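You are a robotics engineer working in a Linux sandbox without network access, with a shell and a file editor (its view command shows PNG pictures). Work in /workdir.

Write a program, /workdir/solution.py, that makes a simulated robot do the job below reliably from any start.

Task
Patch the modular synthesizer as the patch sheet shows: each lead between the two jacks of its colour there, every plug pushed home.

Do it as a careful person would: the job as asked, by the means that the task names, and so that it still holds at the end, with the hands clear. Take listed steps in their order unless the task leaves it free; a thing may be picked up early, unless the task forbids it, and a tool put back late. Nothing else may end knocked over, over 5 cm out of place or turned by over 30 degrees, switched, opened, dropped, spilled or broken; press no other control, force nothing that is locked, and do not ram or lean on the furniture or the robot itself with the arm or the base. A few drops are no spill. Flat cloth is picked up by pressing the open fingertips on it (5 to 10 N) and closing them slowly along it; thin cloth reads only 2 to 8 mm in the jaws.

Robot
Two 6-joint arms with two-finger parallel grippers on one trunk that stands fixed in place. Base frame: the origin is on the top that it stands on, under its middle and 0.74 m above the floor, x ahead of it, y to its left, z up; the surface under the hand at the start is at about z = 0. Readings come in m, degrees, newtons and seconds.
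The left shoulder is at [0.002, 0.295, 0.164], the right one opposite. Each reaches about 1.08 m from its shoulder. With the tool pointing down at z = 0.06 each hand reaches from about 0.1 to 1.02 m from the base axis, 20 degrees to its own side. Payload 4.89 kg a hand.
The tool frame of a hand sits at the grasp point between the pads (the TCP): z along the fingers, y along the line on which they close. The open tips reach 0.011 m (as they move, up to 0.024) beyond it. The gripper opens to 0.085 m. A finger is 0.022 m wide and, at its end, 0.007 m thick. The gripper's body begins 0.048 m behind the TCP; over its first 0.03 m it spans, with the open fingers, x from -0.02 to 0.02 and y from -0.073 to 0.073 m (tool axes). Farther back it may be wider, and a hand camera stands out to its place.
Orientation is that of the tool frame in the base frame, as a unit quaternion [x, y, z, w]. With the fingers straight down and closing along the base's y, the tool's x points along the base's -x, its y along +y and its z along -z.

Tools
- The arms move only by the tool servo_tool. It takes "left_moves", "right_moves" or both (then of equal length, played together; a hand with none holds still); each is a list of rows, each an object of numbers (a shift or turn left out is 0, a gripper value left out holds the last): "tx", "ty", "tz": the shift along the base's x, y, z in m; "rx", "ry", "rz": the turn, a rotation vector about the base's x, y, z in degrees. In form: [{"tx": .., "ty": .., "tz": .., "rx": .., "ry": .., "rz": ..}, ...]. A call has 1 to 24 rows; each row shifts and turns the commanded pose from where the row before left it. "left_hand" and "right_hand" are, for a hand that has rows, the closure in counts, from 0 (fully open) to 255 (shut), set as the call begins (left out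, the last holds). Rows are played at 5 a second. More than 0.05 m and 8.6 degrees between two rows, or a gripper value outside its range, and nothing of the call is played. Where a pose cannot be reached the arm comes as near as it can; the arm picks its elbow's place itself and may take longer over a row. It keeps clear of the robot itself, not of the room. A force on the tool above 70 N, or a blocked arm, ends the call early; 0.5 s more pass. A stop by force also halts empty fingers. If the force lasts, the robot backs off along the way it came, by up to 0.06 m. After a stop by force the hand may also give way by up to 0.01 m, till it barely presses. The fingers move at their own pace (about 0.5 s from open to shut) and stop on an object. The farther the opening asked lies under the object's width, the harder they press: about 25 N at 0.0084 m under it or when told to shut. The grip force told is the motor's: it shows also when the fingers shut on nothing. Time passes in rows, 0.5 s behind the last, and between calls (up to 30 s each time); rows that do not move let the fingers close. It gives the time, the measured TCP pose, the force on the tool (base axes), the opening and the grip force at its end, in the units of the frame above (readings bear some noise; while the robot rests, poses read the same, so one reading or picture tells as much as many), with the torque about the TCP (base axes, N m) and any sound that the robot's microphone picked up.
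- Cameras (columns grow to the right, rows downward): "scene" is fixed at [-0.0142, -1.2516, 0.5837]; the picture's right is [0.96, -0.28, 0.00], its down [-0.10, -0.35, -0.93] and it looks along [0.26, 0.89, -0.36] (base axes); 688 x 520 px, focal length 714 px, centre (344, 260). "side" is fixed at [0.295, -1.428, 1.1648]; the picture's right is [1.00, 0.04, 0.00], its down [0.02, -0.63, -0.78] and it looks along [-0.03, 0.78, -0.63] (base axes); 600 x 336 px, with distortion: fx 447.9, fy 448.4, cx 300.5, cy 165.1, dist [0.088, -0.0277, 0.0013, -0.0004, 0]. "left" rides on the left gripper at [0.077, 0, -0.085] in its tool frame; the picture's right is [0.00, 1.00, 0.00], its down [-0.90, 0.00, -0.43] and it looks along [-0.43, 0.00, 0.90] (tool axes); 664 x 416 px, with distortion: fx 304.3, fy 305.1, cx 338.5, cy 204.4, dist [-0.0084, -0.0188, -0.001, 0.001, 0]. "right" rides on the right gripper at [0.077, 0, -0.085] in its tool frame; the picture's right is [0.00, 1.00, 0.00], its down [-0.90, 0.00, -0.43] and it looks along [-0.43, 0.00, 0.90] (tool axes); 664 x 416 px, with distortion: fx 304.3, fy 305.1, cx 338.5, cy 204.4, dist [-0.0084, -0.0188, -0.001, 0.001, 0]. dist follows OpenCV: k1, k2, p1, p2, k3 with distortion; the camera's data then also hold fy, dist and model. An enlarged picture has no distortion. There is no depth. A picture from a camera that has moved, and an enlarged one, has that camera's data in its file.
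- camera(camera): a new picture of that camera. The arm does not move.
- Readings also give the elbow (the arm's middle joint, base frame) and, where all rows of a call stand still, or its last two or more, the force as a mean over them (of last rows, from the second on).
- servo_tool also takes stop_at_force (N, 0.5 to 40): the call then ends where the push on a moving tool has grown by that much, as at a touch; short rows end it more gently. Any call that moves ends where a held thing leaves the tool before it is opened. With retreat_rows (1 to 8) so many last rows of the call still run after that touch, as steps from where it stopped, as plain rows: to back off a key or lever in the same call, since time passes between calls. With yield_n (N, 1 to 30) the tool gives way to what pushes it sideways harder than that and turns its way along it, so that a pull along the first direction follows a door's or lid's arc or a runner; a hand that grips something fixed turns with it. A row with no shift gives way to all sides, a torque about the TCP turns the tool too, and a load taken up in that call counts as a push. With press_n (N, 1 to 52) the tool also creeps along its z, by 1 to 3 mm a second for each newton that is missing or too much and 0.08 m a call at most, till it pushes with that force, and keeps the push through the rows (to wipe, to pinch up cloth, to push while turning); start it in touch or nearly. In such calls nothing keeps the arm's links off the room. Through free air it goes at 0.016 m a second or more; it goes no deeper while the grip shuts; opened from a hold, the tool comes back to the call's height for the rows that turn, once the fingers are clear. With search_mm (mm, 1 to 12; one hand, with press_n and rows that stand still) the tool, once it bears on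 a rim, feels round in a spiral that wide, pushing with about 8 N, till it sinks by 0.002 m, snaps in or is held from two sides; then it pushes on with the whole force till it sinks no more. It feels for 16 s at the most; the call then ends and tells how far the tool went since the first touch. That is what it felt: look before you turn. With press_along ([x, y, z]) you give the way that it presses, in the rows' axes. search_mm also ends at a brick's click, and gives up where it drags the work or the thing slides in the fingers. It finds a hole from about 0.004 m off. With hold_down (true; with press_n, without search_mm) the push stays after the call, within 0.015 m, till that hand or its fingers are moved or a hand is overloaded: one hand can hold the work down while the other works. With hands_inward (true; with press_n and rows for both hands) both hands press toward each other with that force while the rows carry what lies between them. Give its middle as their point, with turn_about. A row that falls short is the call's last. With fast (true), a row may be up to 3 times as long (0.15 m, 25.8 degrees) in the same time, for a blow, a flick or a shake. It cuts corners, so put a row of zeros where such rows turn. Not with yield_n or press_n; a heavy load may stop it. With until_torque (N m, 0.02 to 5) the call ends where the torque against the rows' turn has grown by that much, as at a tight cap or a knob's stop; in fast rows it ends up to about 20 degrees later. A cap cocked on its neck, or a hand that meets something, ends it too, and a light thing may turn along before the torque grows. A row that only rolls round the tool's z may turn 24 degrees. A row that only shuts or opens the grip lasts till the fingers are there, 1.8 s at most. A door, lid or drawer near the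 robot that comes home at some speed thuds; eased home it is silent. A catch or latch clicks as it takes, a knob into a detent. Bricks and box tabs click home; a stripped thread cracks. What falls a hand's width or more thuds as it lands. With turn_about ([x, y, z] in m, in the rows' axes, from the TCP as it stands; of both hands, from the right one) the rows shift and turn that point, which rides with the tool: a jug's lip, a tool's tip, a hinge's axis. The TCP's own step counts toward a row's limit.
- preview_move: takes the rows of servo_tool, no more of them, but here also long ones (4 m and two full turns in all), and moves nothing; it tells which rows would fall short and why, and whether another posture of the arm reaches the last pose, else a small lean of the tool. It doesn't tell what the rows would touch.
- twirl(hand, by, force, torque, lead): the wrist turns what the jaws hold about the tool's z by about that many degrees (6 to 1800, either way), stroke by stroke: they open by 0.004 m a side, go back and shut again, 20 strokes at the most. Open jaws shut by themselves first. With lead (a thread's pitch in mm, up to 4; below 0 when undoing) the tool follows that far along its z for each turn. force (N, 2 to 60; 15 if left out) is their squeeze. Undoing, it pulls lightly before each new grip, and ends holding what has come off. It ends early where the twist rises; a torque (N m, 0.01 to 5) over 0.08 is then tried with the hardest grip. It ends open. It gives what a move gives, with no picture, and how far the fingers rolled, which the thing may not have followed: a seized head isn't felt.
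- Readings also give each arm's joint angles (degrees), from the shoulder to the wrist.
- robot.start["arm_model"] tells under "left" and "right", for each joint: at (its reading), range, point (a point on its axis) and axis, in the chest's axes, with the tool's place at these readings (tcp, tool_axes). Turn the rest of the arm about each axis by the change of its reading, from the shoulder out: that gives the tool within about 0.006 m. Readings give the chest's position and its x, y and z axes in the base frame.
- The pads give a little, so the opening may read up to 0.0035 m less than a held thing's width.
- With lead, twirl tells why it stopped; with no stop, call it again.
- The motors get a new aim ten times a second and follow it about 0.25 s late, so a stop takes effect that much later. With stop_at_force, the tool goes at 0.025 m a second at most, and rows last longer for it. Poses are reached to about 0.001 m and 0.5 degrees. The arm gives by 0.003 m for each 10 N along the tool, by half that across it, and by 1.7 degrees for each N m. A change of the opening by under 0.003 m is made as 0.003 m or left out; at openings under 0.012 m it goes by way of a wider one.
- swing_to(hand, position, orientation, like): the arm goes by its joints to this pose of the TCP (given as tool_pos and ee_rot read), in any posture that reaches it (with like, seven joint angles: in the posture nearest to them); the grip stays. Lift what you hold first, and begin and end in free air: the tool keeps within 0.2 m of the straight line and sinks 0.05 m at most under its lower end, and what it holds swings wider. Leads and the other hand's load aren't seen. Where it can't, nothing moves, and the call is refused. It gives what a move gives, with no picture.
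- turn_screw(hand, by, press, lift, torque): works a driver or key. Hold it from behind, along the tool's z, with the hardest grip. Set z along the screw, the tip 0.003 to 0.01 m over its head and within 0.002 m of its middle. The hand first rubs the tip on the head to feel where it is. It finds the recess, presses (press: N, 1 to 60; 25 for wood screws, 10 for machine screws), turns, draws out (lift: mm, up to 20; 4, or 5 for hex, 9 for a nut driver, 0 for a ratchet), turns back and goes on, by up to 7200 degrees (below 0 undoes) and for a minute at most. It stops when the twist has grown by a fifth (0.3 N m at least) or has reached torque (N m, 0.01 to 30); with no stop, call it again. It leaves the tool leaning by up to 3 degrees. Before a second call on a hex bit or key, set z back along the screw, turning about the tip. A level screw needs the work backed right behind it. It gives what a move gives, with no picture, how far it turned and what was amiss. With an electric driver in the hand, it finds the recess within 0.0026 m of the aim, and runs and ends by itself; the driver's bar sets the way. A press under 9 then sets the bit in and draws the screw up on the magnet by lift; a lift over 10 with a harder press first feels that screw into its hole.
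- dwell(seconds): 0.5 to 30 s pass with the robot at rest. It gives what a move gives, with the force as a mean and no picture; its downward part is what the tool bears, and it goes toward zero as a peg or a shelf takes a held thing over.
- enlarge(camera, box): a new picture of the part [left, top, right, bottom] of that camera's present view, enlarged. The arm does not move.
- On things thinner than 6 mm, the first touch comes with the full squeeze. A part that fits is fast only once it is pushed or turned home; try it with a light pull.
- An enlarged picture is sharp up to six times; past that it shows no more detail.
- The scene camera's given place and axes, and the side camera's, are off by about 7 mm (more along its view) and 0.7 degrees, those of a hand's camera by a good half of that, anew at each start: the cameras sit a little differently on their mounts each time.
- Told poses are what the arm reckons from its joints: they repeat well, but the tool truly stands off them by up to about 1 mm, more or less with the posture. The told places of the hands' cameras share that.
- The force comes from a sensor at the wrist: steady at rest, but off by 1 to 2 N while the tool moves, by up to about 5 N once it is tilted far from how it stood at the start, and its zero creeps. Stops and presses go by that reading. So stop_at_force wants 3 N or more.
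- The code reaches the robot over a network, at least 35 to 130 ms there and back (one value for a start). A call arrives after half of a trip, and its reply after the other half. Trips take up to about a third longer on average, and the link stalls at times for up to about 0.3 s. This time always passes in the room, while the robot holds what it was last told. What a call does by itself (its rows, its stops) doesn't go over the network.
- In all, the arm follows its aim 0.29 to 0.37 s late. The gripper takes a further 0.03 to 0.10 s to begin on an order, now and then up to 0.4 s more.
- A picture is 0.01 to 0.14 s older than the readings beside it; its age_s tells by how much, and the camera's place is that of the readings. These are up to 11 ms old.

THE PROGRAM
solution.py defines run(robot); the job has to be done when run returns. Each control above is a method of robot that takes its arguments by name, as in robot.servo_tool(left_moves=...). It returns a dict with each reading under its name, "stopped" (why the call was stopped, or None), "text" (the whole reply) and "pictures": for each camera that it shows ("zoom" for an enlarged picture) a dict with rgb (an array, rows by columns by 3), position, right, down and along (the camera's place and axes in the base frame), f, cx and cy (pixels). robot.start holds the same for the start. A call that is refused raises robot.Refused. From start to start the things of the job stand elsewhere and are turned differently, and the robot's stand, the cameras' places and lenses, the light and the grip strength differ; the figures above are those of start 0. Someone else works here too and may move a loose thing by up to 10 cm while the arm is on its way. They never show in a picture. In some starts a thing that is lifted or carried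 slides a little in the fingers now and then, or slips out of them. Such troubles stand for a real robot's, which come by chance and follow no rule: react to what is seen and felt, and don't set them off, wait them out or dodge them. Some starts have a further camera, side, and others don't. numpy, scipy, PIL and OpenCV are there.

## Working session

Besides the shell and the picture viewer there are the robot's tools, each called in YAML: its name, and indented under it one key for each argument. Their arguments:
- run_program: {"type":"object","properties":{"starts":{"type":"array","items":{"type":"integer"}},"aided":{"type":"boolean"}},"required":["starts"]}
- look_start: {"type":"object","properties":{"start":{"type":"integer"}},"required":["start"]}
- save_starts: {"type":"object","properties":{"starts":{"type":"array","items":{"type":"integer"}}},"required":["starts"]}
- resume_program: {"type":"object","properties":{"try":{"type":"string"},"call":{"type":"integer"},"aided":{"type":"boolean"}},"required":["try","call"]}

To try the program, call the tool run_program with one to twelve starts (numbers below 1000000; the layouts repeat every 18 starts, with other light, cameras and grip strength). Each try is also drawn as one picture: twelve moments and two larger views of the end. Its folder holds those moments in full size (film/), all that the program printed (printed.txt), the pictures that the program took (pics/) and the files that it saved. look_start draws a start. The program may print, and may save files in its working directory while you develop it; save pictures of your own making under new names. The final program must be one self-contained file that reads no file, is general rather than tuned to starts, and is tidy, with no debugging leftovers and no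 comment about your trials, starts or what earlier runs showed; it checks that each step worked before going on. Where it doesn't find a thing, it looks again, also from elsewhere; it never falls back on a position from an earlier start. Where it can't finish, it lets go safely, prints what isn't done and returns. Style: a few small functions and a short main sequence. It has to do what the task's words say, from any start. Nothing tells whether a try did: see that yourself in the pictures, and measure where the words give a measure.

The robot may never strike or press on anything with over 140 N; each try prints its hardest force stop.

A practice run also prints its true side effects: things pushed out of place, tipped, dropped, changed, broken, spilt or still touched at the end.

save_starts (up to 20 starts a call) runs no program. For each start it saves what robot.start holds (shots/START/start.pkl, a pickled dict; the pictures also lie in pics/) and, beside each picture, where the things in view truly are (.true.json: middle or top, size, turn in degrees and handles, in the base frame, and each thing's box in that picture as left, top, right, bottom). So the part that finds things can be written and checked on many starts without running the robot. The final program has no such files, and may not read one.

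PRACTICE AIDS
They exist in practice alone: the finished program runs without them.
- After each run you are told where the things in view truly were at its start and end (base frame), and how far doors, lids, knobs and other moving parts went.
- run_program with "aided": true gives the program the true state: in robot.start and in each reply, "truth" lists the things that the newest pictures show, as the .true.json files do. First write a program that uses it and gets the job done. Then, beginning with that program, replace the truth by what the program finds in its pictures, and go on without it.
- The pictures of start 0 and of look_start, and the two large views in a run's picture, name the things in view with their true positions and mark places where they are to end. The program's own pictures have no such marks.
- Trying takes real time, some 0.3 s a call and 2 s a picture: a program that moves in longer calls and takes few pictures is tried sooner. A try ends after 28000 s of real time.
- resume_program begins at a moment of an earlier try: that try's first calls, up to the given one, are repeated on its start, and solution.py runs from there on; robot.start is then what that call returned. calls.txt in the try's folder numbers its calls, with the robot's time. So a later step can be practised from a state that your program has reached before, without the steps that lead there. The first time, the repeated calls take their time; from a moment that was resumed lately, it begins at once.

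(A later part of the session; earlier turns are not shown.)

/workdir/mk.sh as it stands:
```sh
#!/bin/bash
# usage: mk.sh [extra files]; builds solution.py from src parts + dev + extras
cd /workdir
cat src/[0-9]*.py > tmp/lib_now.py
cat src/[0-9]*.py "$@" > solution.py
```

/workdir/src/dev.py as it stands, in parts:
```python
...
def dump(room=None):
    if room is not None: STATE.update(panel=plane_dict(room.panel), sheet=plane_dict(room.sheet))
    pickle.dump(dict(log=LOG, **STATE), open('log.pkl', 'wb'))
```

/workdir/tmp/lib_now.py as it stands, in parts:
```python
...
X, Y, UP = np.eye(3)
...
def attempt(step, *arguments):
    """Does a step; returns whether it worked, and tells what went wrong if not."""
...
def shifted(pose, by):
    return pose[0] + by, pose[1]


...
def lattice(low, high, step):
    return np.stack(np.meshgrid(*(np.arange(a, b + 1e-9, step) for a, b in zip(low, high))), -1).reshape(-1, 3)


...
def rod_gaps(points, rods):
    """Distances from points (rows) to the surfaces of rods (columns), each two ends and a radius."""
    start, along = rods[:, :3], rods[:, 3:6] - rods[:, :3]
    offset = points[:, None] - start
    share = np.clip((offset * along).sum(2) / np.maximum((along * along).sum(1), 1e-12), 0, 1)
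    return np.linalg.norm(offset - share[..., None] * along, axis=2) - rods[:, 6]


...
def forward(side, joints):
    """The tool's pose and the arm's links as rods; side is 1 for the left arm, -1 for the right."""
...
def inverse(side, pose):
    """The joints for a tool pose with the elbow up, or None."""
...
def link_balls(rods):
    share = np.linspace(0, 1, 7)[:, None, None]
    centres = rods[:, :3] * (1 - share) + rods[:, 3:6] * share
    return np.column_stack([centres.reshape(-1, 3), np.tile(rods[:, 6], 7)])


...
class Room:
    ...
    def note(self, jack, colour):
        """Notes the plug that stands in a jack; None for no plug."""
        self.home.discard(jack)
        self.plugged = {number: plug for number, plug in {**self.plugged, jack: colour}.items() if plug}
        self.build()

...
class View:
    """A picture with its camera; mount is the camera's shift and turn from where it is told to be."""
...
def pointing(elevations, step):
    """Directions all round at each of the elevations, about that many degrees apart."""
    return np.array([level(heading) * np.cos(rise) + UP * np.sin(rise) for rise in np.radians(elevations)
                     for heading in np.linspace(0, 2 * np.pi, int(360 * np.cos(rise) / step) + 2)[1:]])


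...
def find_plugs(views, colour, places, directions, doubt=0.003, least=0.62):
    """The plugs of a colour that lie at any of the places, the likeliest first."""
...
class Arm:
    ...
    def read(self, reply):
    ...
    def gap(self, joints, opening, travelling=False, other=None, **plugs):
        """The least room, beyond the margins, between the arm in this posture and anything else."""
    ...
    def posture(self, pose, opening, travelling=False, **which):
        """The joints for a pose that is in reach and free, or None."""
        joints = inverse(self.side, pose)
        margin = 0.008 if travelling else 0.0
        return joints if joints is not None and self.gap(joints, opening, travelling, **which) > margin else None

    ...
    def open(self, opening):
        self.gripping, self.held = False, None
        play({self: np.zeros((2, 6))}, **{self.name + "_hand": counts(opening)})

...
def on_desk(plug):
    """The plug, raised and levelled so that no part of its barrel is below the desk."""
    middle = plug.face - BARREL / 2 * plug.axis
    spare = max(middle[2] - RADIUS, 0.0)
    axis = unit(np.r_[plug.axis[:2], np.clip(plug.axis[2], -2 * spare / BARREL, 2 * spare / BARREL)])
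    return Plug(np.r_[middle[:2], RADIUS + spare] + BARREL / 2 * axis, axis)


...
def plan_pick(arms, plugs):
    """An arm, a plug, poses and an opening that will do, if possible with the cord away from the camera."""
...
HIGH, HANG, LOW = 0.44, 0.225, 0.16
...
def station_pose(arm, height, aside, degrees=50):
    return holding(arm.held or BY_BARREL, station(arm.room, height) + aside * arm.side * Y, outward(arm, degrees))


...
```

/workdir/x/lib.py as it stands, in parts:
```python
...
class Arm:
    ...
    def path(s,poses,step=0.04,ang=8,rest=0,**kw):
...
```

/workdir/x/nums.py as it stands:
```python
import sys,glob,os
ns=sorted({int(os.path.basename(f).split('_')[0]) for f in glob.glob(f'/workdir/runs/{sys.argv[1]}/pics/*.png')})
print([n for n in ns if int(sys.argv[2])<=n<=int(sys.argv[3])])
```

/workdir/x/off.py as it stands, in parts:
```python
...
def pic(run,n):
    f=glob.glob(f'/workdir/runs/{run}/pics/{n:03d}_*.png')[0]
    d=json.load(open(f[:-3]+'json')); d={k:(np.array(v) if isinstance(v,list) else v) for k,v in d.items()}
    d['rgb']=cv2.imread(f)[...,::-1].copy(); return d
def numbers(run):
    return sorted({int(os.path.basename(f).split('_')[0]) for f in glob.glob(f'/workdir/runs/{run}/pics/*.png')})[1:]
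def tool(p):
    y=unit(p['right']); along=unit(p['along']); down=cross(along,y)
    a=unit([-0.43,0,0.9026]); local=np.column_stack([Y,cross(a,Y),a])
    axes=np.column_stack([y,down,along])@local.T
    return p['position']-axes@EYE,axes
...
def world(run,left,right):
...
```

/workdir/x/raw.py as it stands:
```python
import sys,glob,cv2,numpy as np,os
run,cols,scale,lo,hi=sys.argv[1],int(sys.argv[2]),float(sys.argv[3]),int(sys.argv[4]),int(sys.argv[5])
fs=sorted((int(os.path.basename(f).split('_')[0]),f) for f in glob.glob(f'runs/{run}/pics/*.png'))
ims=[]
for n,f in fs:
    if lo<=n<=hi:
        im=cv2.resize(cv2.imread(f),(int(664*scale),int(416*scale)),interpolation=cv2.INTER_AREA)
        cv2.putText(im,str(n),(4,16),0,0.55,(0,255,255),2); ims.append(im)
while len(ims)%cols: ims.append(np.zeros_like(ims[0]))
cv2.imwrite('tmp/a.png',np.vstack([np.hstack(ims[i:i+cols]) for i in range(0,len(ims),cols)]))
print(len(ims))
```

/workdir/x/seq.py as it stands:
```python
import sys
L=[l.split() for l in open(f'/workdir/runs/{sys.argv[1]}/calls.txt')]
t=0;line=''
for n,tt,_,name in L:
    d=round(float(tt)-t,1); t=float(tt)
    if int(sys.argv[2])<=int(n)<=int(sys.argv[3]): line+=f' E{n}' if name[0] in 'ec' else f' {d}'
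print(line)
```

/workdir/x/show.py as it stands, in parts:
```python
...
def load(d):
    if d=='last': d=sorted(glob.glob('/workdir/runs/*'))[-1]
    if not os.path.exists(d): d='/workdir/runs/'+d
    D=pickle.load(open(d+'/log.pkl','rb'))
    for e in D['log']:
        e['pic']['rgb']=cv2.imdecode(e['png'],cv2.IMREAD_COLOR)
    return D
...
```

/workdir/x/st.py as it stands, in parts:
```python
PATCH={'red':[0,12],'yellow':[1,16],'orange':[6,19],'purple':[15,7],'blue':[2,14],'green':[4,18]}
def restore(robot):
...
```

View /workdir/tmp/b.png

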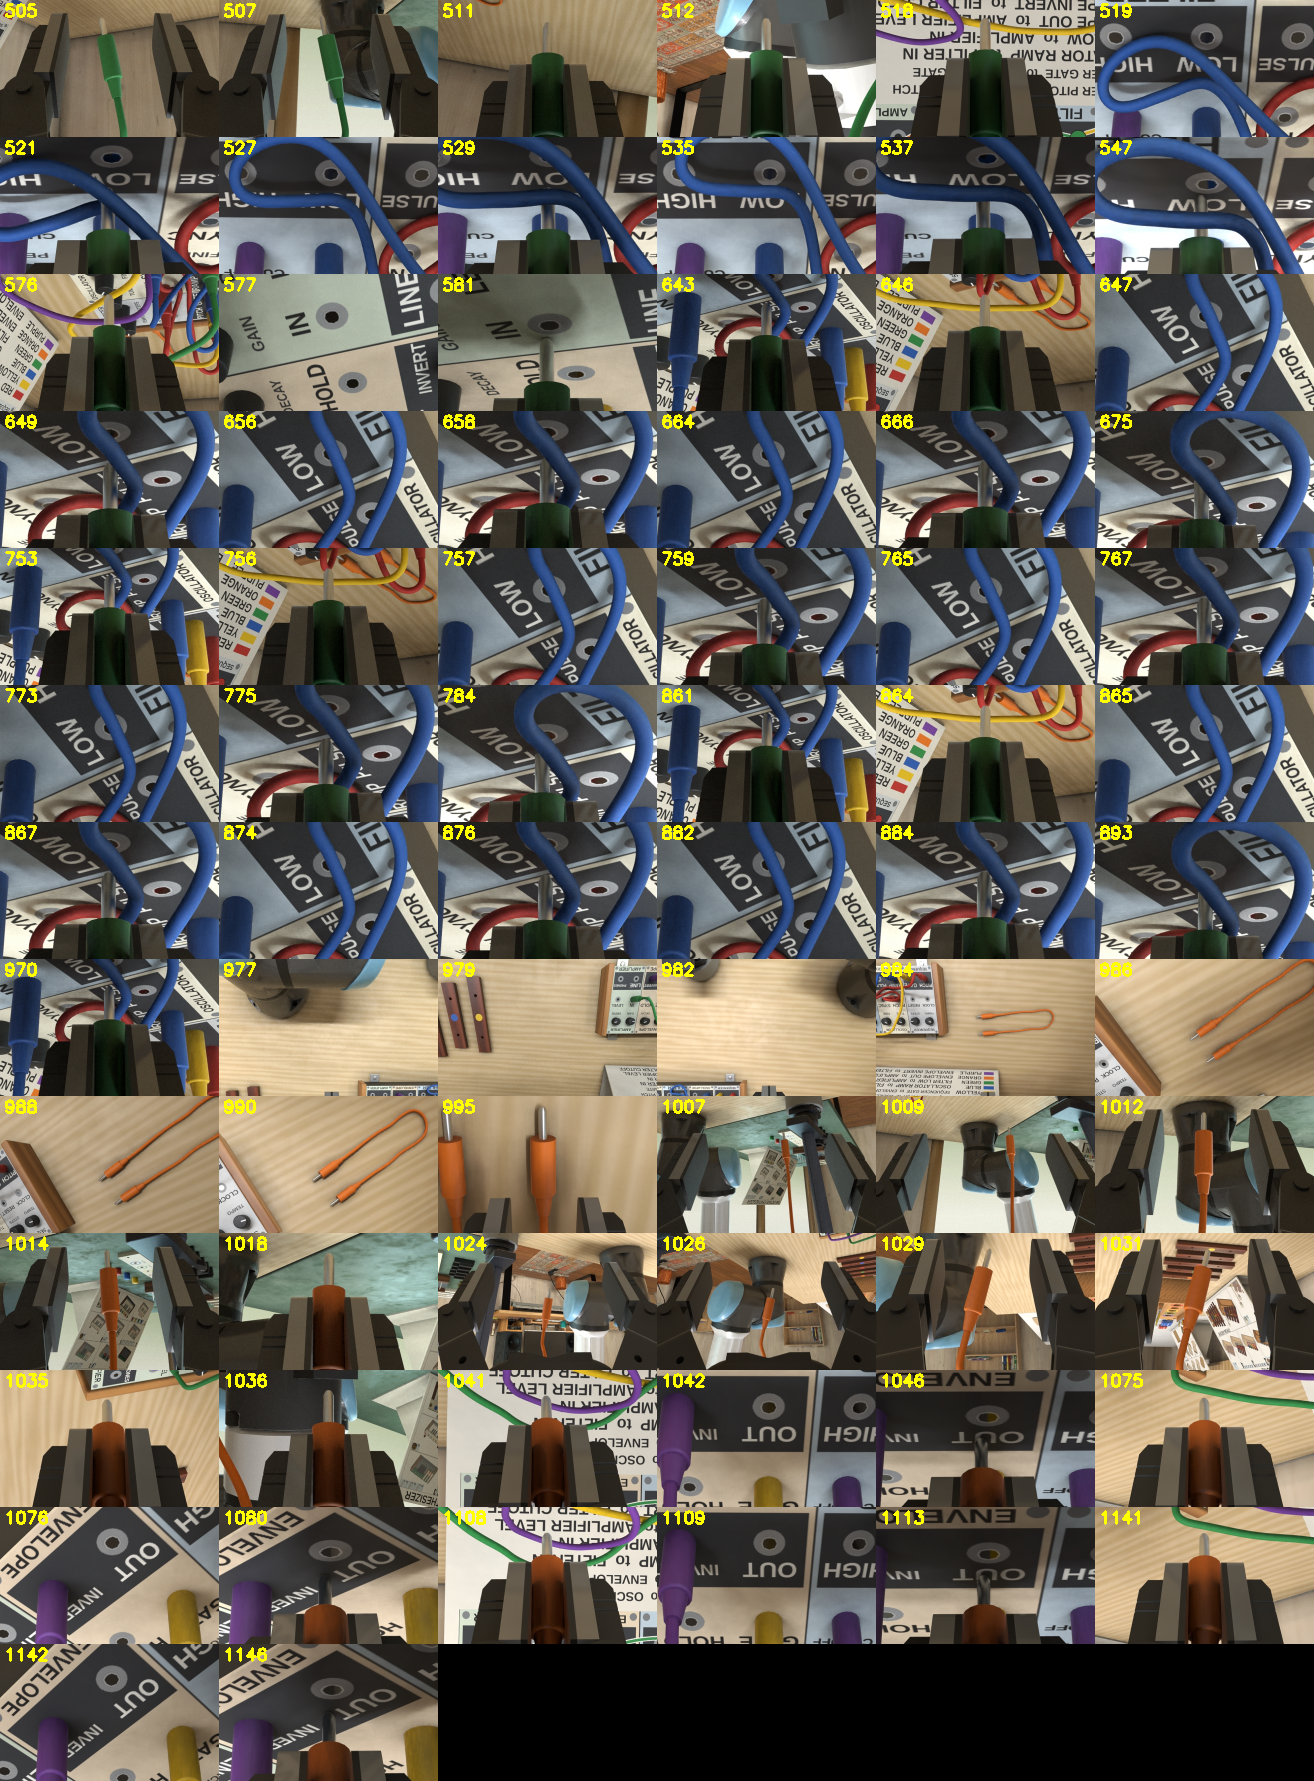

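View /workdir/tmp/a.png

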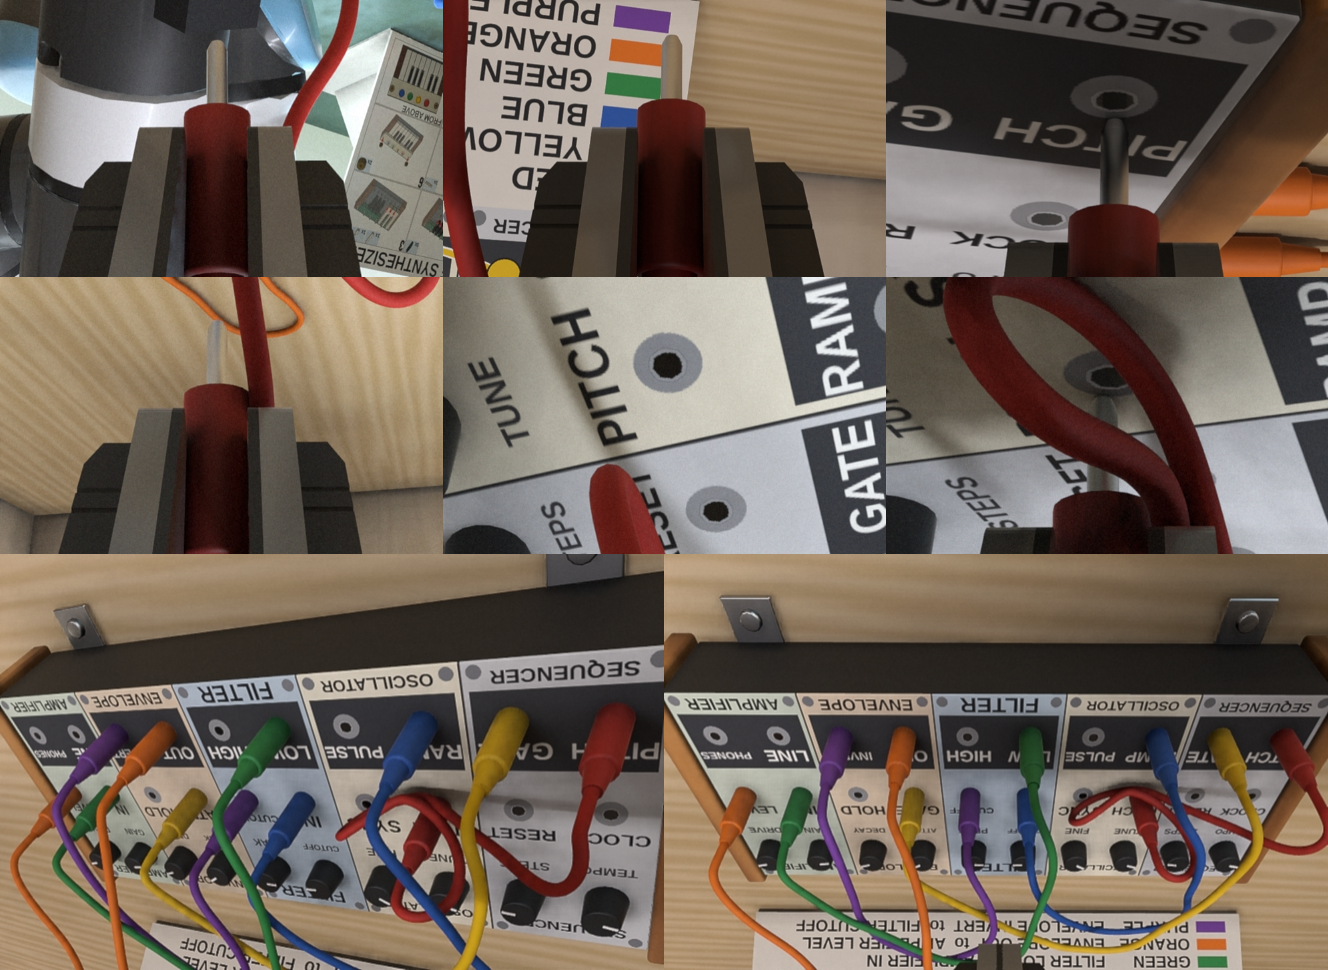

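```bash
cd /workdir; python x/nums.py 035_start140 0 2000; python x/raw.py 035_start140 8 0.25 240 560
```

```text
[0, 11, 14, 16, 19, 21, 24, 26, 29, 33, 36, 38, 41, 43, 46, 48, 50, 53, 55, 59, 62, 64, 66, 72, 87, 90, 93, 95, 100, 107, 110, 113, 115, 120, 121, 127, 132, 150, 151, 156, 171, 173, 175, 182, 201, 203, 206, 210, 223, 225, 228, 230, 234, 241, 243, 246, 248, 253, 254, 259, 260, 265, 279, 280, 284, 298, 300, 303, 307, 319, 321, 324, 326, 331, 337, 339, 342, 344, 348, 349, 354, 355, 359, 374, 375, 379, 393, 395, 397, 401, 413, 415, 419, 421, 425, 431, 433, 436, 438, 442, 443, 449, 450, 454, 468, 469, 473, 486, 489, 491, 493, 495, 497, 502, 514, 516, 519, 521, 525, 531, 533, 535, 537, 540, 542, 545, 547, 551, 552, 557, 558, 562, 576, 577, 581, 594, 596, 600, 602, 604, 606, 608, 614, 623, 626, 630, 632, 636, 642, 644, 647, 649, 657, 659, 662, 664, 669, 670, 679, 681, 685, 687, 691, 697, 699, 704, 706, 715, 717, 720, 722, 726, 727, 734, 736, 740, 743, 752, 754, 757, 759, 763, 764, 784, 786, 789, 791, 793, 795, 797, 799, 801, 803, 805, 807, 809, 811, 815, 827, 829, 831, 833, 841, 843, 853, 855, 857, 859, 861, 863, 866, 868, 882, 884, 887, 889, 894, 901, 903, 906, 908, 913, 920, 922, 926, 928, 932, 933, 940, 942, 945, 948, 957, 959, 963, 965, 969, 970, 976, 978, 981, 983, 986, 988, 997, 1000, 1003, 1005, 1009, 1010, 1015, 1016, 1020, 1033, 1034, 1038, 1053, 1055, 1058, 1060]
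80
```

View /workdir/tmp/a.png

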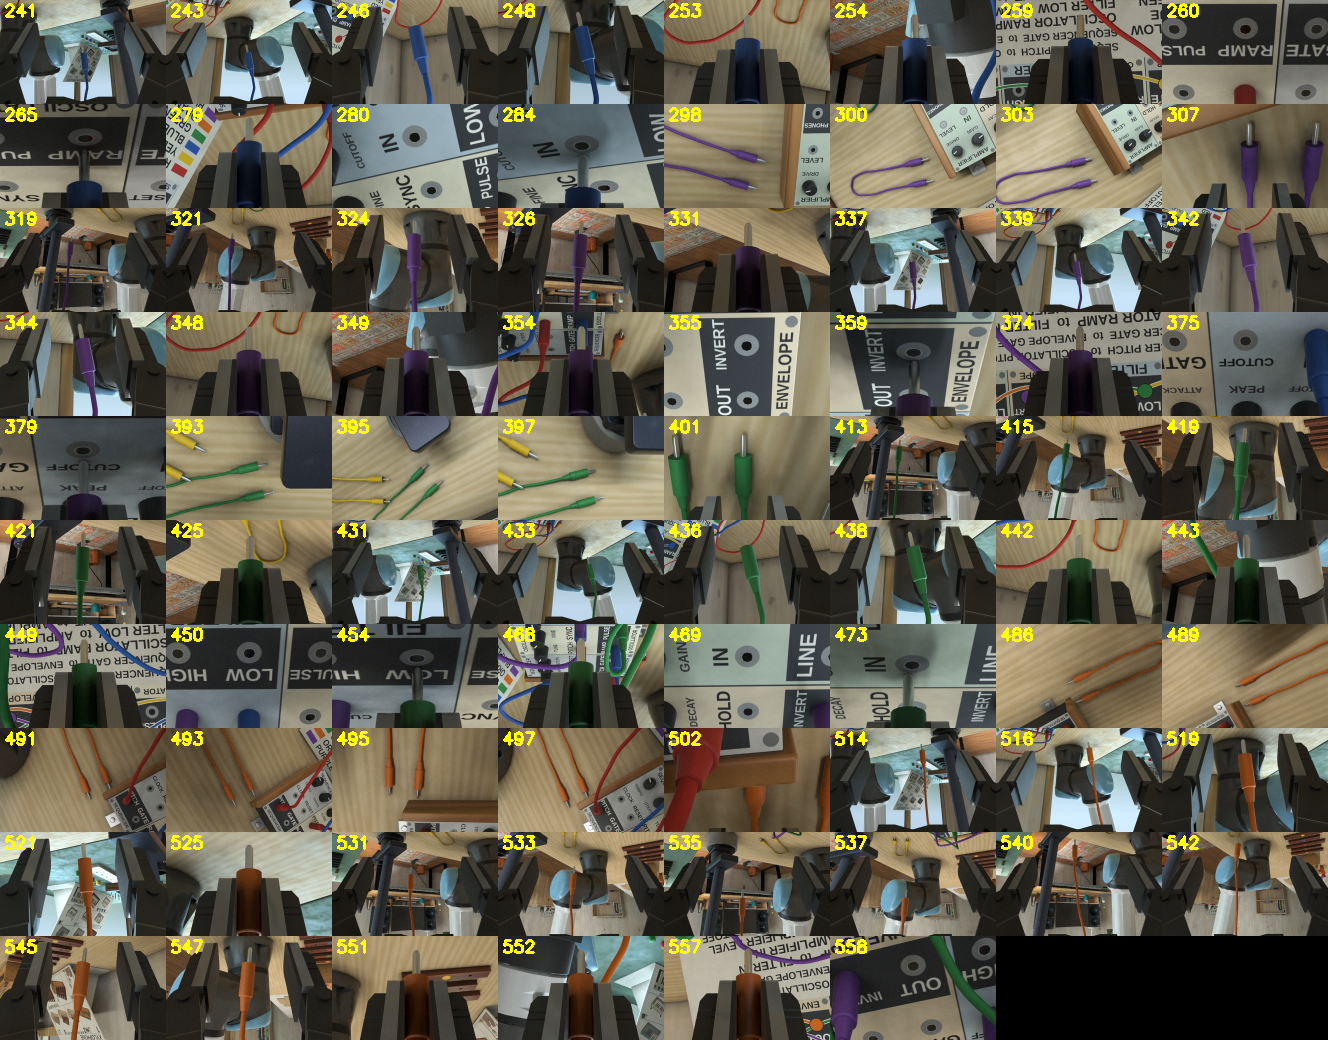

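View /workdir/runs/035_start140/film.png

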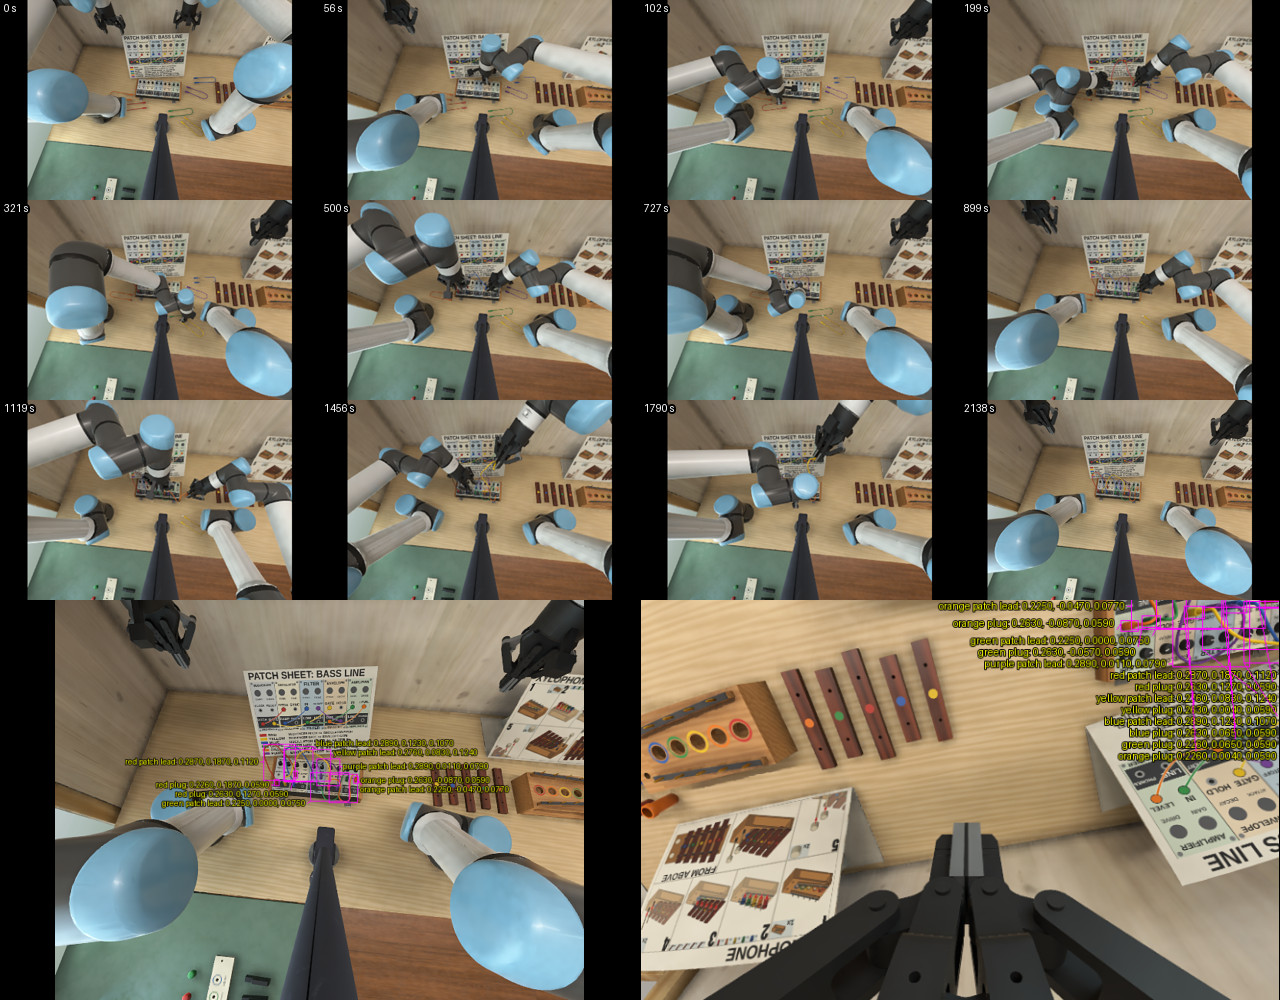

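```bash
cd /workdir; python x/seq.py 035_start140 150 215; python x/raw.py 035_start140 4 0.45 171 210; cat > tmp/t61.py <<'E'
import sys; sys.path.insert(0,'/workdir/x')
from off import *
run='035_start140'; ns=numbers(run)
arms,room=world(run,ns[2:8],ns[8:14]); L,R=arms
print(room.panel.middle, room.sheet.middle)
for n in (171,173,175,182,201,203,206,210):
    p=pic(run,n); t=tool(p); print(n,t[0],t[1][:,2],[None if inverse(s,t) is None else np.round(inverse(s,t)) for s in (1,-1)])
for j in (0,12): room.note(j,'red')
vs=[View(pic(run,n),R.mount,R.white) for n in (171,173,175)]
near=np.array([0.066,-0.145,0.0055])
places = lattice((*(near[:2] - 0.06), 0.0055), (*(near[:2] + 0.06), 0.095), 0.0025)
plugs=[on_desk(p) for p in find_plugs(vs,'yellow',places,pointing([-45, -30, -15, 0, 15, 30, 45], 12))]
print(plugs)
for order in (plugs,plugs[::-1]):
    arm,plug,poses,op=plan_pick(arms,order); print(arm.name,plug,op)
    for p in poses: print(p[0],p[1][:,2],np.round(inverse(arm.side,p)), arm.gap(inverse(arm.side,p),op))
E
python tmp/t61.py
```

```text
 1.5 3.1 1.3 2.0 1.1 1.2 1.1 1.2 1.3 1.9 9.4 4.3 4.4 1.3 1.3 2.9 E166 2.4 E168 2.4 E170 4.3 1.3 2.3 E174 1.5 3.3 1.3 5.2 5.0 4.9 4.9 4.4 4.3 1.8 E185 2.6 E187 2.0 1.3 E190 2.8 E192 3.2 1.8 1.4 E196 4.2 1.5 2.8 1.9 1.3 E202 2.6 E204 3.6 1.3 E207 2.8 E209 3.4 1.8 1.3 E213 E214 5.1
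8
[0.2683 0.0502 0.0484] [0.4761 0.0871 0.1646]
171 [ 0.0798 -0.1577  0.2125] [ 0.0604 -0.0021 -0.9982] [array([ 76.,  12.,  97., 110.,  93.,  76.]), array([ 58., -38., 135.,  99.,  93.,  58.])]
173 [ 0.1548 -0.1392  0.1969] [-0.3068 -0.1192 -0.9443] [array([ 58.,  11., 102., 109.,  71.,  26.]), array([ 39., -20., 126.,  87.,  84.,  69.])]
175 [ 0.1621 -0.204   0.1891] [-0.3318  0.2252 -0.9161] [array([64., 30., 72., 82., 79., 62.]), array([  8., -41., 137.,  78.,  74.,   5.])]
182 [ 0.0832 -0.1532  0.0661] [-0.1511 -0.2317 -0.961 ] [array([ 68.,  19., 118., 146.,  77., -55.]), None]
201 [ 0.3587 -0.2616  0.21  ] [ 0.0879  0.1046 -0.9906] [array([58., 37., 59., 94., 97., 30.]), array([ -0., -28., 133., 109.,  84.,  29.])]
203 [ 0.4403 -0.215   0.1976] [-0.3068 -0.1189 -0.9443] [array([43., 38., 61., 90., 73., 10.]), array([ 12.,   4., 105.,  90.,  93.,  44.])]
206 [ 0.4394 -0.3069  0.1827] [-0.3034  0.3213 -0.8971] [None, array([-13.,  -3., 115.,  90.,  76.,  15.])]
210 [ 0.3638 -0.2348  0.065 ] [-0.0044 -0.0014 -1.    ] [array([ 54.,  39.,  80., 119.,  90., -26.]), array([  9.,  -6., 141., 135.,  90.,  90.])]
[Plug(face=array([ 0.0875, -0.1472,  0.0055]), axis=array([ 0.5618,  0.827 , -0.0223])), Plug(face=array([ 0.0543, -0.1247,  0.0055]), axis=array([ 0.5529,  0.8333, -0.    ]))]
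left Plug(face=array([ 0.0875, -0.1472,  0.0055]), axis=array([ 0.5618,  0.827 , -0.0223])) 0.024
[ 0.0832 -0.1535  0.2061] [-0.1575 -0.2318 -0.9599] [ 68.   7. 108. 124.  77. -55.] 0.021649445050440436
[ 0.0832 -0.1535  0.0661] [-0.1575 -0.2318 -0.9599] [ 68.  19. 118. 146.  77. -55.] 0.010304541431942468
[ 0.0769 -0.1628  0.0277] [-0.1575 -0.2318 -0.9599] [ 69.  24. 118. 152.  77. -54.] 0.002732187854320239
left Plug(face=array([ 0.0875, -0.1472,  0.0055]), axis=array([ 0.5618,  0.827 , -0.0223])) 0.024
[ 0.0832 -0.1535  0.2061] [-0.1575 -0.2318 -0.9599] [ 68.   7. 108. 124.  77. -55.] 0.021649445050440436
[ 0.0832 -0.1535  0.0661] [-0.1575 -0.2318 -0.9599] [ 68.  19. 118. 146.  77. -55.] 0.010304541431942468
[ 0.0769 -0.1628  0.0277] [-0.1575 -0.2318 -0.9599] [ 69.  24. 118. 152.  77. -54.] 0.002732187854320239
```

View /workdir/tmp/a.png

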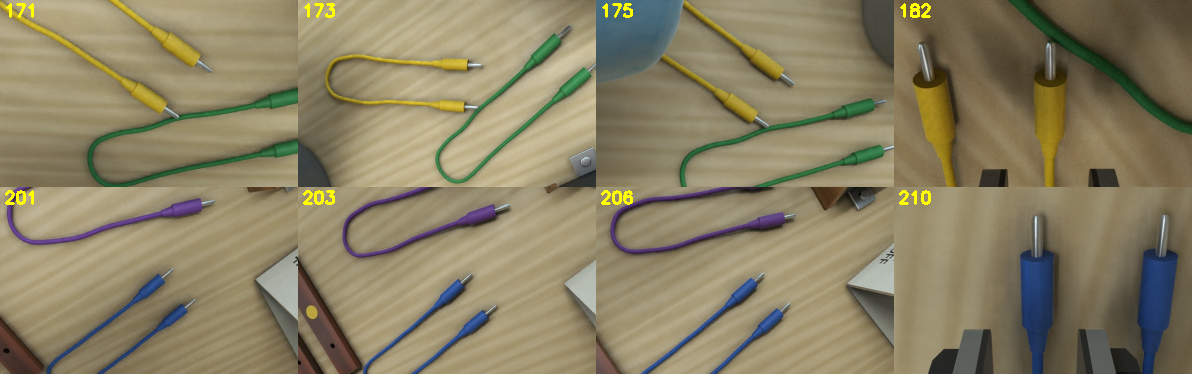

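```bash
cd /workdir; cat x/state2.py; cat >> tmp/t61.py <<'E'
g=poses[-1]
for rise in np.arange(0,0.44,0.03):
    j=inverse(1,shifted(g,rise*UP)); (pl,ax),rods=forward(1,j)
    links=link_balls(rods[2:]); gm=(rod_gaps(links[:,:3],room.MAST)-links[:,3:]).min(1).reshape(7,-1).min(0)
    print(round(rise,2),np.round(j),round(L.gap(j,0.012),4),np.round(gm,3))
E
python tmp/t61.py | tail -15
```

```text
import sys; sys.path.insert(0,'/workdir/x')
from off import *
arms,room=world(sys.argv[1],0,0)
pl=lambda p:[p.middle.tolist(),p.right.tolist(),p.up.tolist()]
S={a.name:(a.mount.tolist(),a.white.tolist()) for a in arms}
print(f'''
PATCH={{'red':[0,12],'yellow':[1,16],'orange':[6,19],'purple':[15,7],'blue':[2,14],'green':[4,18]}}
def restore(robot):
    robot=Spy(robot); room=Room()
    first=robot.dwell(seconds=0.5); pics={{n:robot.camera(camera=n)['pictures'][n] for n in ('left','right','scene')}}
    robot.start={{**first,'pictures':pics}}
    arms=[Arm(robot,s,room) for s in (1,-1)]
    arms[0].other,arms[1].other=arms[::-1]
    room.panel=Plane(*map(np.array,{pl(room.panel)})); room.sheet=Plane(*map(np.array,{pl(room.sheet)})); room.build()
    room.lettering=np.zeros((901,1801),np.float32); LAST['room']=room
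    S={S}
    for a in arms:
        a.mount,a.white=map(np.array,S[a.name]); a.gripping=0.002<a.opening<0.0125
    return arms,room
''')
0.0 [ 69.  24. 118. 152.  77. -54.] 0.0027 [0.159 0.144 0.156 0.046 0.036 0.083]
0.03 [ 69.  20. 117. 147.  77. -54.] 0.0018 [0.176 0.161 0.176 0.055 0.045 0.096]
0.06 [ 69.  17. 116. 142.  77. -54.] 0.0056 [0.193 0.179 0.186 0.063 0.053 0.113]
0.09 [ 69.  14. 114. 138.  77. -54.] 0.0056 [0.209 0.195 0.194 0.071 0.061 0.119]
0.12 [ 69.  12. 112. 133.  77. -54.] 0.007 [0.224 0.21  0.202 0.079 0.069 0.125]
0.15 [ 69.  10. 109. 128.  77. -54.] 0.008 [0.237 0.223 0.21  0.087 0.078 0.131]
0.18 [ 69.   8. 107. 124.  77. -54.] 0.0167 [0.249 0.235 0.218 0.096 0.086 0.137]
0.21 [ 69.   6. 104. 119.  77. -54.] 0.0246 [0.258 0.245 0.224 0.104 0.094 0.144]
0.24 [ 69.   5. 101. 115.  77. -54.] 0.0278 [0.266 0.252 0.231 0.112 0.102 0.15 ]
0.27 [ 69.   4.  97. 111.  77. -54.] 0.0325 [0.272 0.258 0.237 0.12  0.11  0.157]
0.3 [ 69.   3.  93. 106.  77. -54.] 0.0387 [0.276 0.262 0.244 0.129 0.119 0.164]
0.33 [ 69.   3.  89. 102.  77. -54.] 0.0459 [0.277 0.264 0.25  0.137 0.127 0.17 ]
0.36 [ 69.   3.  85.  97.  77. -54.] 0.0545 [0.277 0.264 0.257 0.145 0.135 0.177]
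0.39 [ 69.   3.  80.  93.  77. -54.] 0.0641 [0.276 0.262 0.264 0.153 0.143 0.184]
0.42 [ 69.   4.  75.  88.  77. -54.] 0.0746 [0.272 0.258 0.269 0.161 0.152 0.191]
```

```bash
cd /workdir; python - <<'E'
s=open('x/state2.py').read()
s=s.replace("pl=lambda p:","import base64\nLET=base64.b64encode(cv2.imencode('.jpg',np.uint8(np.clip(room.lettering*127+128,0,255)),[cv2.IMWRITE_JPEG_QUALITY,80])[1]).decode()\npl=lambda p:")
s=s.replace("room.lettering=np.zeros((901,1801),np.float32);","import base64; room.lettering=(cv2.imdecode(np.frombuffer(base64.b64decode('{LET}'),np.uint8),0).astype(np.float32)-128)/127;")
s=s.replace("arms,room=world(sys.argv[1],0,0)","ns=numbers(sys.argv[1]); arms,room=world(sys.argv[1],ns[2:8],ns[8:14])")
open('x/state2.py','w').write(s)
E
python x/state2.py 035_start140 > x/st.py; wc -c x/st.py; cat > x/e44.py <<'E'

def run(robot):
    arms, room = restore(robot); L, R = arms; robot = L.robot
    for j in PATCH['red']: room.note(j, 'red'); room.home.add(j)
    try:
        print(L.pose[0], L.joints, L.opening, R.joints)
        r = robot.preview_move(left_moves=[{'tz': 0.03}] * 14); print(r['text'][:900])
        r = robot.servo_tool(left_moves=[{'tz': 0.03}] * 14); print(r['text'][:1200])
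        for a in arms: a.read(r)
        print(L.pose[0], L.joints)
        goal = L.posture(station_pose(L, HIGH, 0.04, 50), 0.012); print(goal)
        attempt(L.travel, goal); print(L.pose[0], L.joints)
    finally:
        dump(room)
E
./mk.sh src/dev.py x/st.py x/e44.py; sed -n 174,186p runs/035_start140/calls.txt
```

```text
172066 x/st.py
174 369.3 s enlarge
175 370.8 s servo_tool
176 374.1 s servo_tool
177 375.4 s servo_tool
178 380.6 s servo_tool
179 385.6 s servo_tool
180 390.5 s servo_tool
181 395.4 s servo_tool
182 399.8 s servo_tool
183 404.1 s servo_tool
184 405.9 s servo_tool
185 405.9 s enlarge
186 408.5 s servo_tool
```

resume_program:
  try: "035_start140"
  call: 177

```text
start 140: the program ran to its end; ended at 389 s after 8 calls; force stops 0; side effects: mod blue a is still touched; picture: runs/036_start140/film.png
truly, at the start (base frame, m): red patch lead middle [0.125, 0.23, 0.003]; red plug middle [0.126, 0.132, 0.006], turned 153.0 degrees; red plug middle [0.165, 0.141, 0.006], turned 159.0 degrees; yellow patch lead middle [0.012, -0.223, 0.003]; yellow plug middle [0.049, -0.134, 0.006], turned 109.0 degrees; yellow plug middle [0.082, -0.156, 0.006], turned -16.0 degrees; blue patch lead middle [0.4, -0.321, 0.003]; blue plug middle [0.364, -0.231, 0.006], turned 90.0 degrees; blue plug middle [0.404, -0.224, 0.006], turned 160.0 degrees; green patch lead middle [0.122, -0.143, 0.003]; green plug middle [0.081, -0.055, 0.006], turned 43.0 degrees; green plug middle [0.12, -0.046, 0.006], turned 164.0 degrees; orange patch lead middle [0.205, 0.339, 0.003]; orange plug middle [0.176, 0.246, 0.006], turned 126.0 degrees; orange plug middle [0.215, 0.242, 0.006], turned 15.0 degrees; purple patch lead middle [0.272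, -0.254, 0.003]
truly, at the end (base frame, m): red patch lead middle [0.283, 0.187, 0.122]; red plug middle [0.226, 0.187, 0.059], turned -139.0 degrees; red plug middle [0.263, 0.127, 0.059], turned 170.0 degrees; yellow patch lead middle [0.022, -0.227, 0.003]; yellow plug middle [0.049, -0.133, 0.006], turned 133.0 degrees; yellow plug middle [0.087, -0.156, 0.006], turned 33.0 degrees; blue patch lead middle [0.4, -0.321, 0.003]; blue plug middle [0.364, -0.231, 0.006], turned -180.0 degrees; blue plug middle [0.404, -0.224, 0.006], turned 156.0 degrees; green patch lead middle [0.122, -0.143, 0.003]; green plug middle [0.081, -0.055, 0.006], turned 26.0 degrees; green plug middle [0.12, -0.046, 0.006], turned 164.0 degrees; orange patch lead middle [0.205, 0.339, 0.003]; orange plug middle [0.176, 0.246, 0.006], turned 126.0 degrees; orange plug middle [0.215, 0.242, 0.006], turned 15.0 degrees; purple patch lead middle [0.272, -0.254, 0.003]
[0.3249 0.3395 0.4558] [-11.7 -29.9  94.9  65.   90.3   0.4] 0.0 [  9.3   0.8 144.4 145.5  90.1  89.2]
left hand would fall short: row 10, 11, 12, 13, 14 (row 10: joint 3 at its end (1 is at the shoulder); short by 0.03 m and 0.0 degrees; no clear posture reaches the last pose from here)
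time_s: 380.2
left_tool_pos: [0.3253, 0.3397, 0.7262]
left_ee_rot: [-0.105, 0.994, 0.003, 0.0]
left_ft_force: [0.1, 0.3, -0.5]
left_moment: [-0.04, 0.0, 0.01]
left_grip_width: 0.0
left_finger_force: 23.7
left_joint angles: [-11.8, 9.4, 0.0, 1.3, 10.8, 90.3, 0.3]
left_elbow: [0.13, 0.427, 0.5831]
left hand out of reach, approached as far as the arm can: row 10 (row 10: joint 3 at its end (1 is at the shoulder); short by 0.03 m and 0.0 degrees)
right_tool_pos: [0.3648, -0.2349, 0.0254]
right_ee_rot: [0.642, 0.767, 0.001, 0.002]
right_ft_force: [0.1, 0.0, -0.1]
right_moment: [-0.02, 0.0, 0.0]
right_grip_width: 0.0109
right_finger_force: 29.4
right_joint angles: [9.3, 0.8, 0.0, 144.4, 145.5, 90.1, 89.2]
right_elbow: [0.065, -0.412, 0.5889]
left joints allow a turn about the tool's z of: [170.0, -170.0]
chest position: [-0.0001, 0.0, 0.1643]
chest axes: [[1.0, 0.0, -0.0001], [0.0, 1.0, 0.0], [0.0001, 0.0, 1.0]]
head pan, tilt: [5.3, 70.7]
[0.3253 0.3397 0.7262] [-11.8   9.4   1.3  10.8  90.3   0.3]
[  22.9129  -20.9758   91.9581   59.3566   56.7524 -110.569 ]
[0.2098 0.0671 0.4696] [  23.   -21.    92.    59.6   56.9 -110.4]
```

```bash
cd /workdir; python x/seq.py 035_start140 105 170; sed -n 146,166p runs/035_start140/calls.txt | tr '\n' ';'; python - <<'E'
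import json,glob
for n in (171,175,182,201):
    d=json.load(open(glob.glob(f'/workdir/runs/035_start140/pics/{n}_*.json')[0])); print(n,{k:v for k,v in d.items() if k not in('right','down','along')})
E
```

```text
 E105 1.2 1.2 1.1 1.9 1.1 1.1 3.1 2.9 1.9 1.7 2.0 10.6 3.2 1.4 3.7 E121 E122 3.1 2.1 1.3 E126 1.2 1.1 1.4 3.4 2.9 2.1 1.4 1.9 10.5 5.4 1.3 3.9 E139 2.6 E141 2.8 E143 4.6 4.6 4.5 1.4 2.3 E149 1.5 3.1 1.3 2.0 1.1 1.2 1.1 1.2 1.3 1.9 9.4 4.3 4.4 1.3 1.3 2.9 E166 2.4 E168 2.4 E170
146 313.0 s servo_tool;147 314.4 s servo_tool;148 316.7 s servo_tool;149 316.8 s enlarge;150 318.3 s servo_tool;151 321.4 s servo_tool;152 322.7 s servo_tool;153 324.7 s servo_tool;154 325.8 s servo_tool;155 327.0 s servo_tool;156 328.1 s servo_tool;157 329.3 s servo_tool;158 330.6 s servo_tool;159 332.5 s servo_tool;160 341.9 s servo_tool;161 346.2 s servo_tool;162 350.6 s servo_tool;163 351.9 s servo_tool;164 353.2 s servo_tool;165 356.1 s servo_tool;166 356.2 s enlarge;171 {'position': [-0.0022, -0.1571, 0.2927], 'f': 889.9, 'cx': 325.2, 'cy': 432.7, 'age_s': 0.034}
175 {'position': [0.1177, -0.2267, 0.2924], 'f': 827.3, 'cx': 316.1, 'cy': 445.7, 'age_s': 0.027}
182 {'position': [0.1378, -0.0724, 0.1265], 'f': 1027.2, 'cx': 327.2, 'cy': 260.9, 'age_s': 0.024}
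201 {'position': [0.2836, -0.2337, 0.2921], 'f': 648.8, 'cx': 333.8, 'cy': 383.5, 'age_s': 0.046}
```

```bash
cd /workdir; cat > x/e44.py <<'E'

def run(robot):
    arms, room = restore(robot); L, R = arms; robot = L.robot
    for j in PATCH['red']: room.note(j, 'red'); room.home.add(j)
    try:
        print(L.pose[0], L.joints, L.opening, R.joints)
        for d in ([0, 0, 0.02], [0.003, 0, 0.02], [0, -0.003, 0.02], [0.003, -0.003, 0.02], [0.006, 0, 0.02]):
            r = robot.preview_move(left_moves=[dict(zip(('tx', 'ty', 'tz'), d))] * 16); print(d, r['text'][:400])
        r = robot.servo_tool(left_moves=[{'tz': 0.02}] * 14); print([l for l in r['text'].splitlines() if 'left' in l])
    finally:
        dump(room)
E
./mk.sh src/dev.py x/st.py x/e44.py
```

```text
(no output)
```

resume_program:
  try: "035_start140"
  call: 152

```text
start 140: the program ran to its end; ended at 326 s after 10 calls; force stops 0; side effects: mod yellow b is still touched; picture: runs/037_start140/film.png
truly, at the start (base frame, m): red patch lead middle [0.125, 0.23, 0.003]; red plug middle [0.126, 0.132, 0.006], turned 153.0 degrees; red plug middle [0.165, 0.141, 0.006], turned 159.0 degrees; yellow patch lead middle [0.012, -0.223, 0.003]; yellow plug middle [0.049, -0.134, 0.006], turned 109.0 degrees; yellow plug middle [0.082, -0.156, 0.006], turned -16.0 degrees; blue patch lead middle [0.4, -0.321, 0.003]; blue plug middle [0.364, -0.231, 0.006], turned 90.0 degrees; blue plug middle [0.404, -0.224, 0.006], turned 160.0 degrees; green patch lead middle [0.122, -0.143, 0.003]; green plug middle [0.081, -0.055, 0.006], turned 43.0 degrees; green plug middle [0.12, -0.046, 0.006], turned 164.0 degrees; orange patch lead middle [0.205, 0.339, 0.003]; orange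 plug middle [0.176, 0.246, 0.006], turned 126.0 degrees; orange plug middle [0.215, 0.242, 0.006], turned 15.0 degrees; purple patch lead middle [0.272, -0.254, 0.003]
truly, at the end (base frame, m): red patch lead middle [0.283, 0.187, 0.122]; red plug middle [0.226, 0.187, 0.059], turned -139.0 degrees; red plug middle [0.263, 0.127, 0.059], turned 170.0 degrees; yellow patch lead middle [0.018, -0.224, 0.027]; yellow plug middle [0.047, -0.132, 0.006], turned -32.0 degrees; yellow plug middle [0.081, -0.156, 0.069], turned 143.0 degrees; blue patch lead middle [0.4, -0.321, 0.003]; blue plug middle [0.364, -0.231, 0.006], turned 90.0 degrees; blue plug middle [0.404, -0.224, 0.006], turned 160.0 degrees; green patch lead middle [0.122, -0.143, 0.003]; green plug middle [0.081, -0.055, 0.006], turned 43.0 degrees; green plug middle [0.12, -0.046, 0.006], turned 164.0 degrees; orange patch lead middle [0.205, 0.339, 0.003]; orange plug middle [0.176, 0.246, 0.006], turned 126.0 degrees; orange plug middle [0.215, 0.242, 0.006], turned 15.0 degrees; purple patch lead middle [0.272, -0.254, 0.003]
[ 0.0767 -0.1624  0.0283] [ 69.4  23.9 117.8 150.9  76.8 -53.7] 0.0109 [-11.9 -30.2  95.2  65.3  90.1   0.2]
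[0, 0, 0.02] left hand would fall short: row 4, 5, 6, 7, 8, 9, 10, 11, 12, 13, 14, 15, 16 (row 4: the arm would meet the other arm; short by 0.016 m and 0.0 degrees; another posture of the arm reaches the last pose)
[0.003, 0, 0.02] every row is in reach
[0, -0.003, 0.02] left hand would fall short: row 3, 4, 5, 6, 7, 8, 9, 10, 11, 12, 13, 14, 15, 16 (row 3: the arm would meet the other arm; short by 0.02 m and 0.0 degrees; another posture of the arm reaches the last pose)
[0.003, -0.003, 0.02] left hand would fall short: row 3, 4, 5, 6, 7, 8, 9, 10, 11, 12, 13, 14, 15, 16 (row 3: the arm would meet the other arm; short by 0.02 m and 0.0 degrees; another posture of the arm reaches the last pose)
[0.006, 0, 0.02] every row is in reach
['left_tool_pos: [0.0769, -0.1624, 0.0918]', 'left_ee_rot: [0.875, 0.464, -0.125, 0.062]', 'left_ft_force: [0.0, -0.2, 0.0]', 'left_moment: [0.04, -0.02, -0.03]', 'left_grip_width: 0.0109', 'left_finger_force: 30.1', 'left_joint angles: [69.4, 16.9, 0.0, 115.1, 141.1, 76.8, -53.7]', 'left_elbow: [0.0973, 0.302, 0.571]', 'left hand out of reach, approached as far as the arm can: row 4 (row 4: the arm would meet the other arm; short by 0.016 m and 0.0 degrees)', "left joints allow a turn about the tool's z of: [20.0, 0.0]"]
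```

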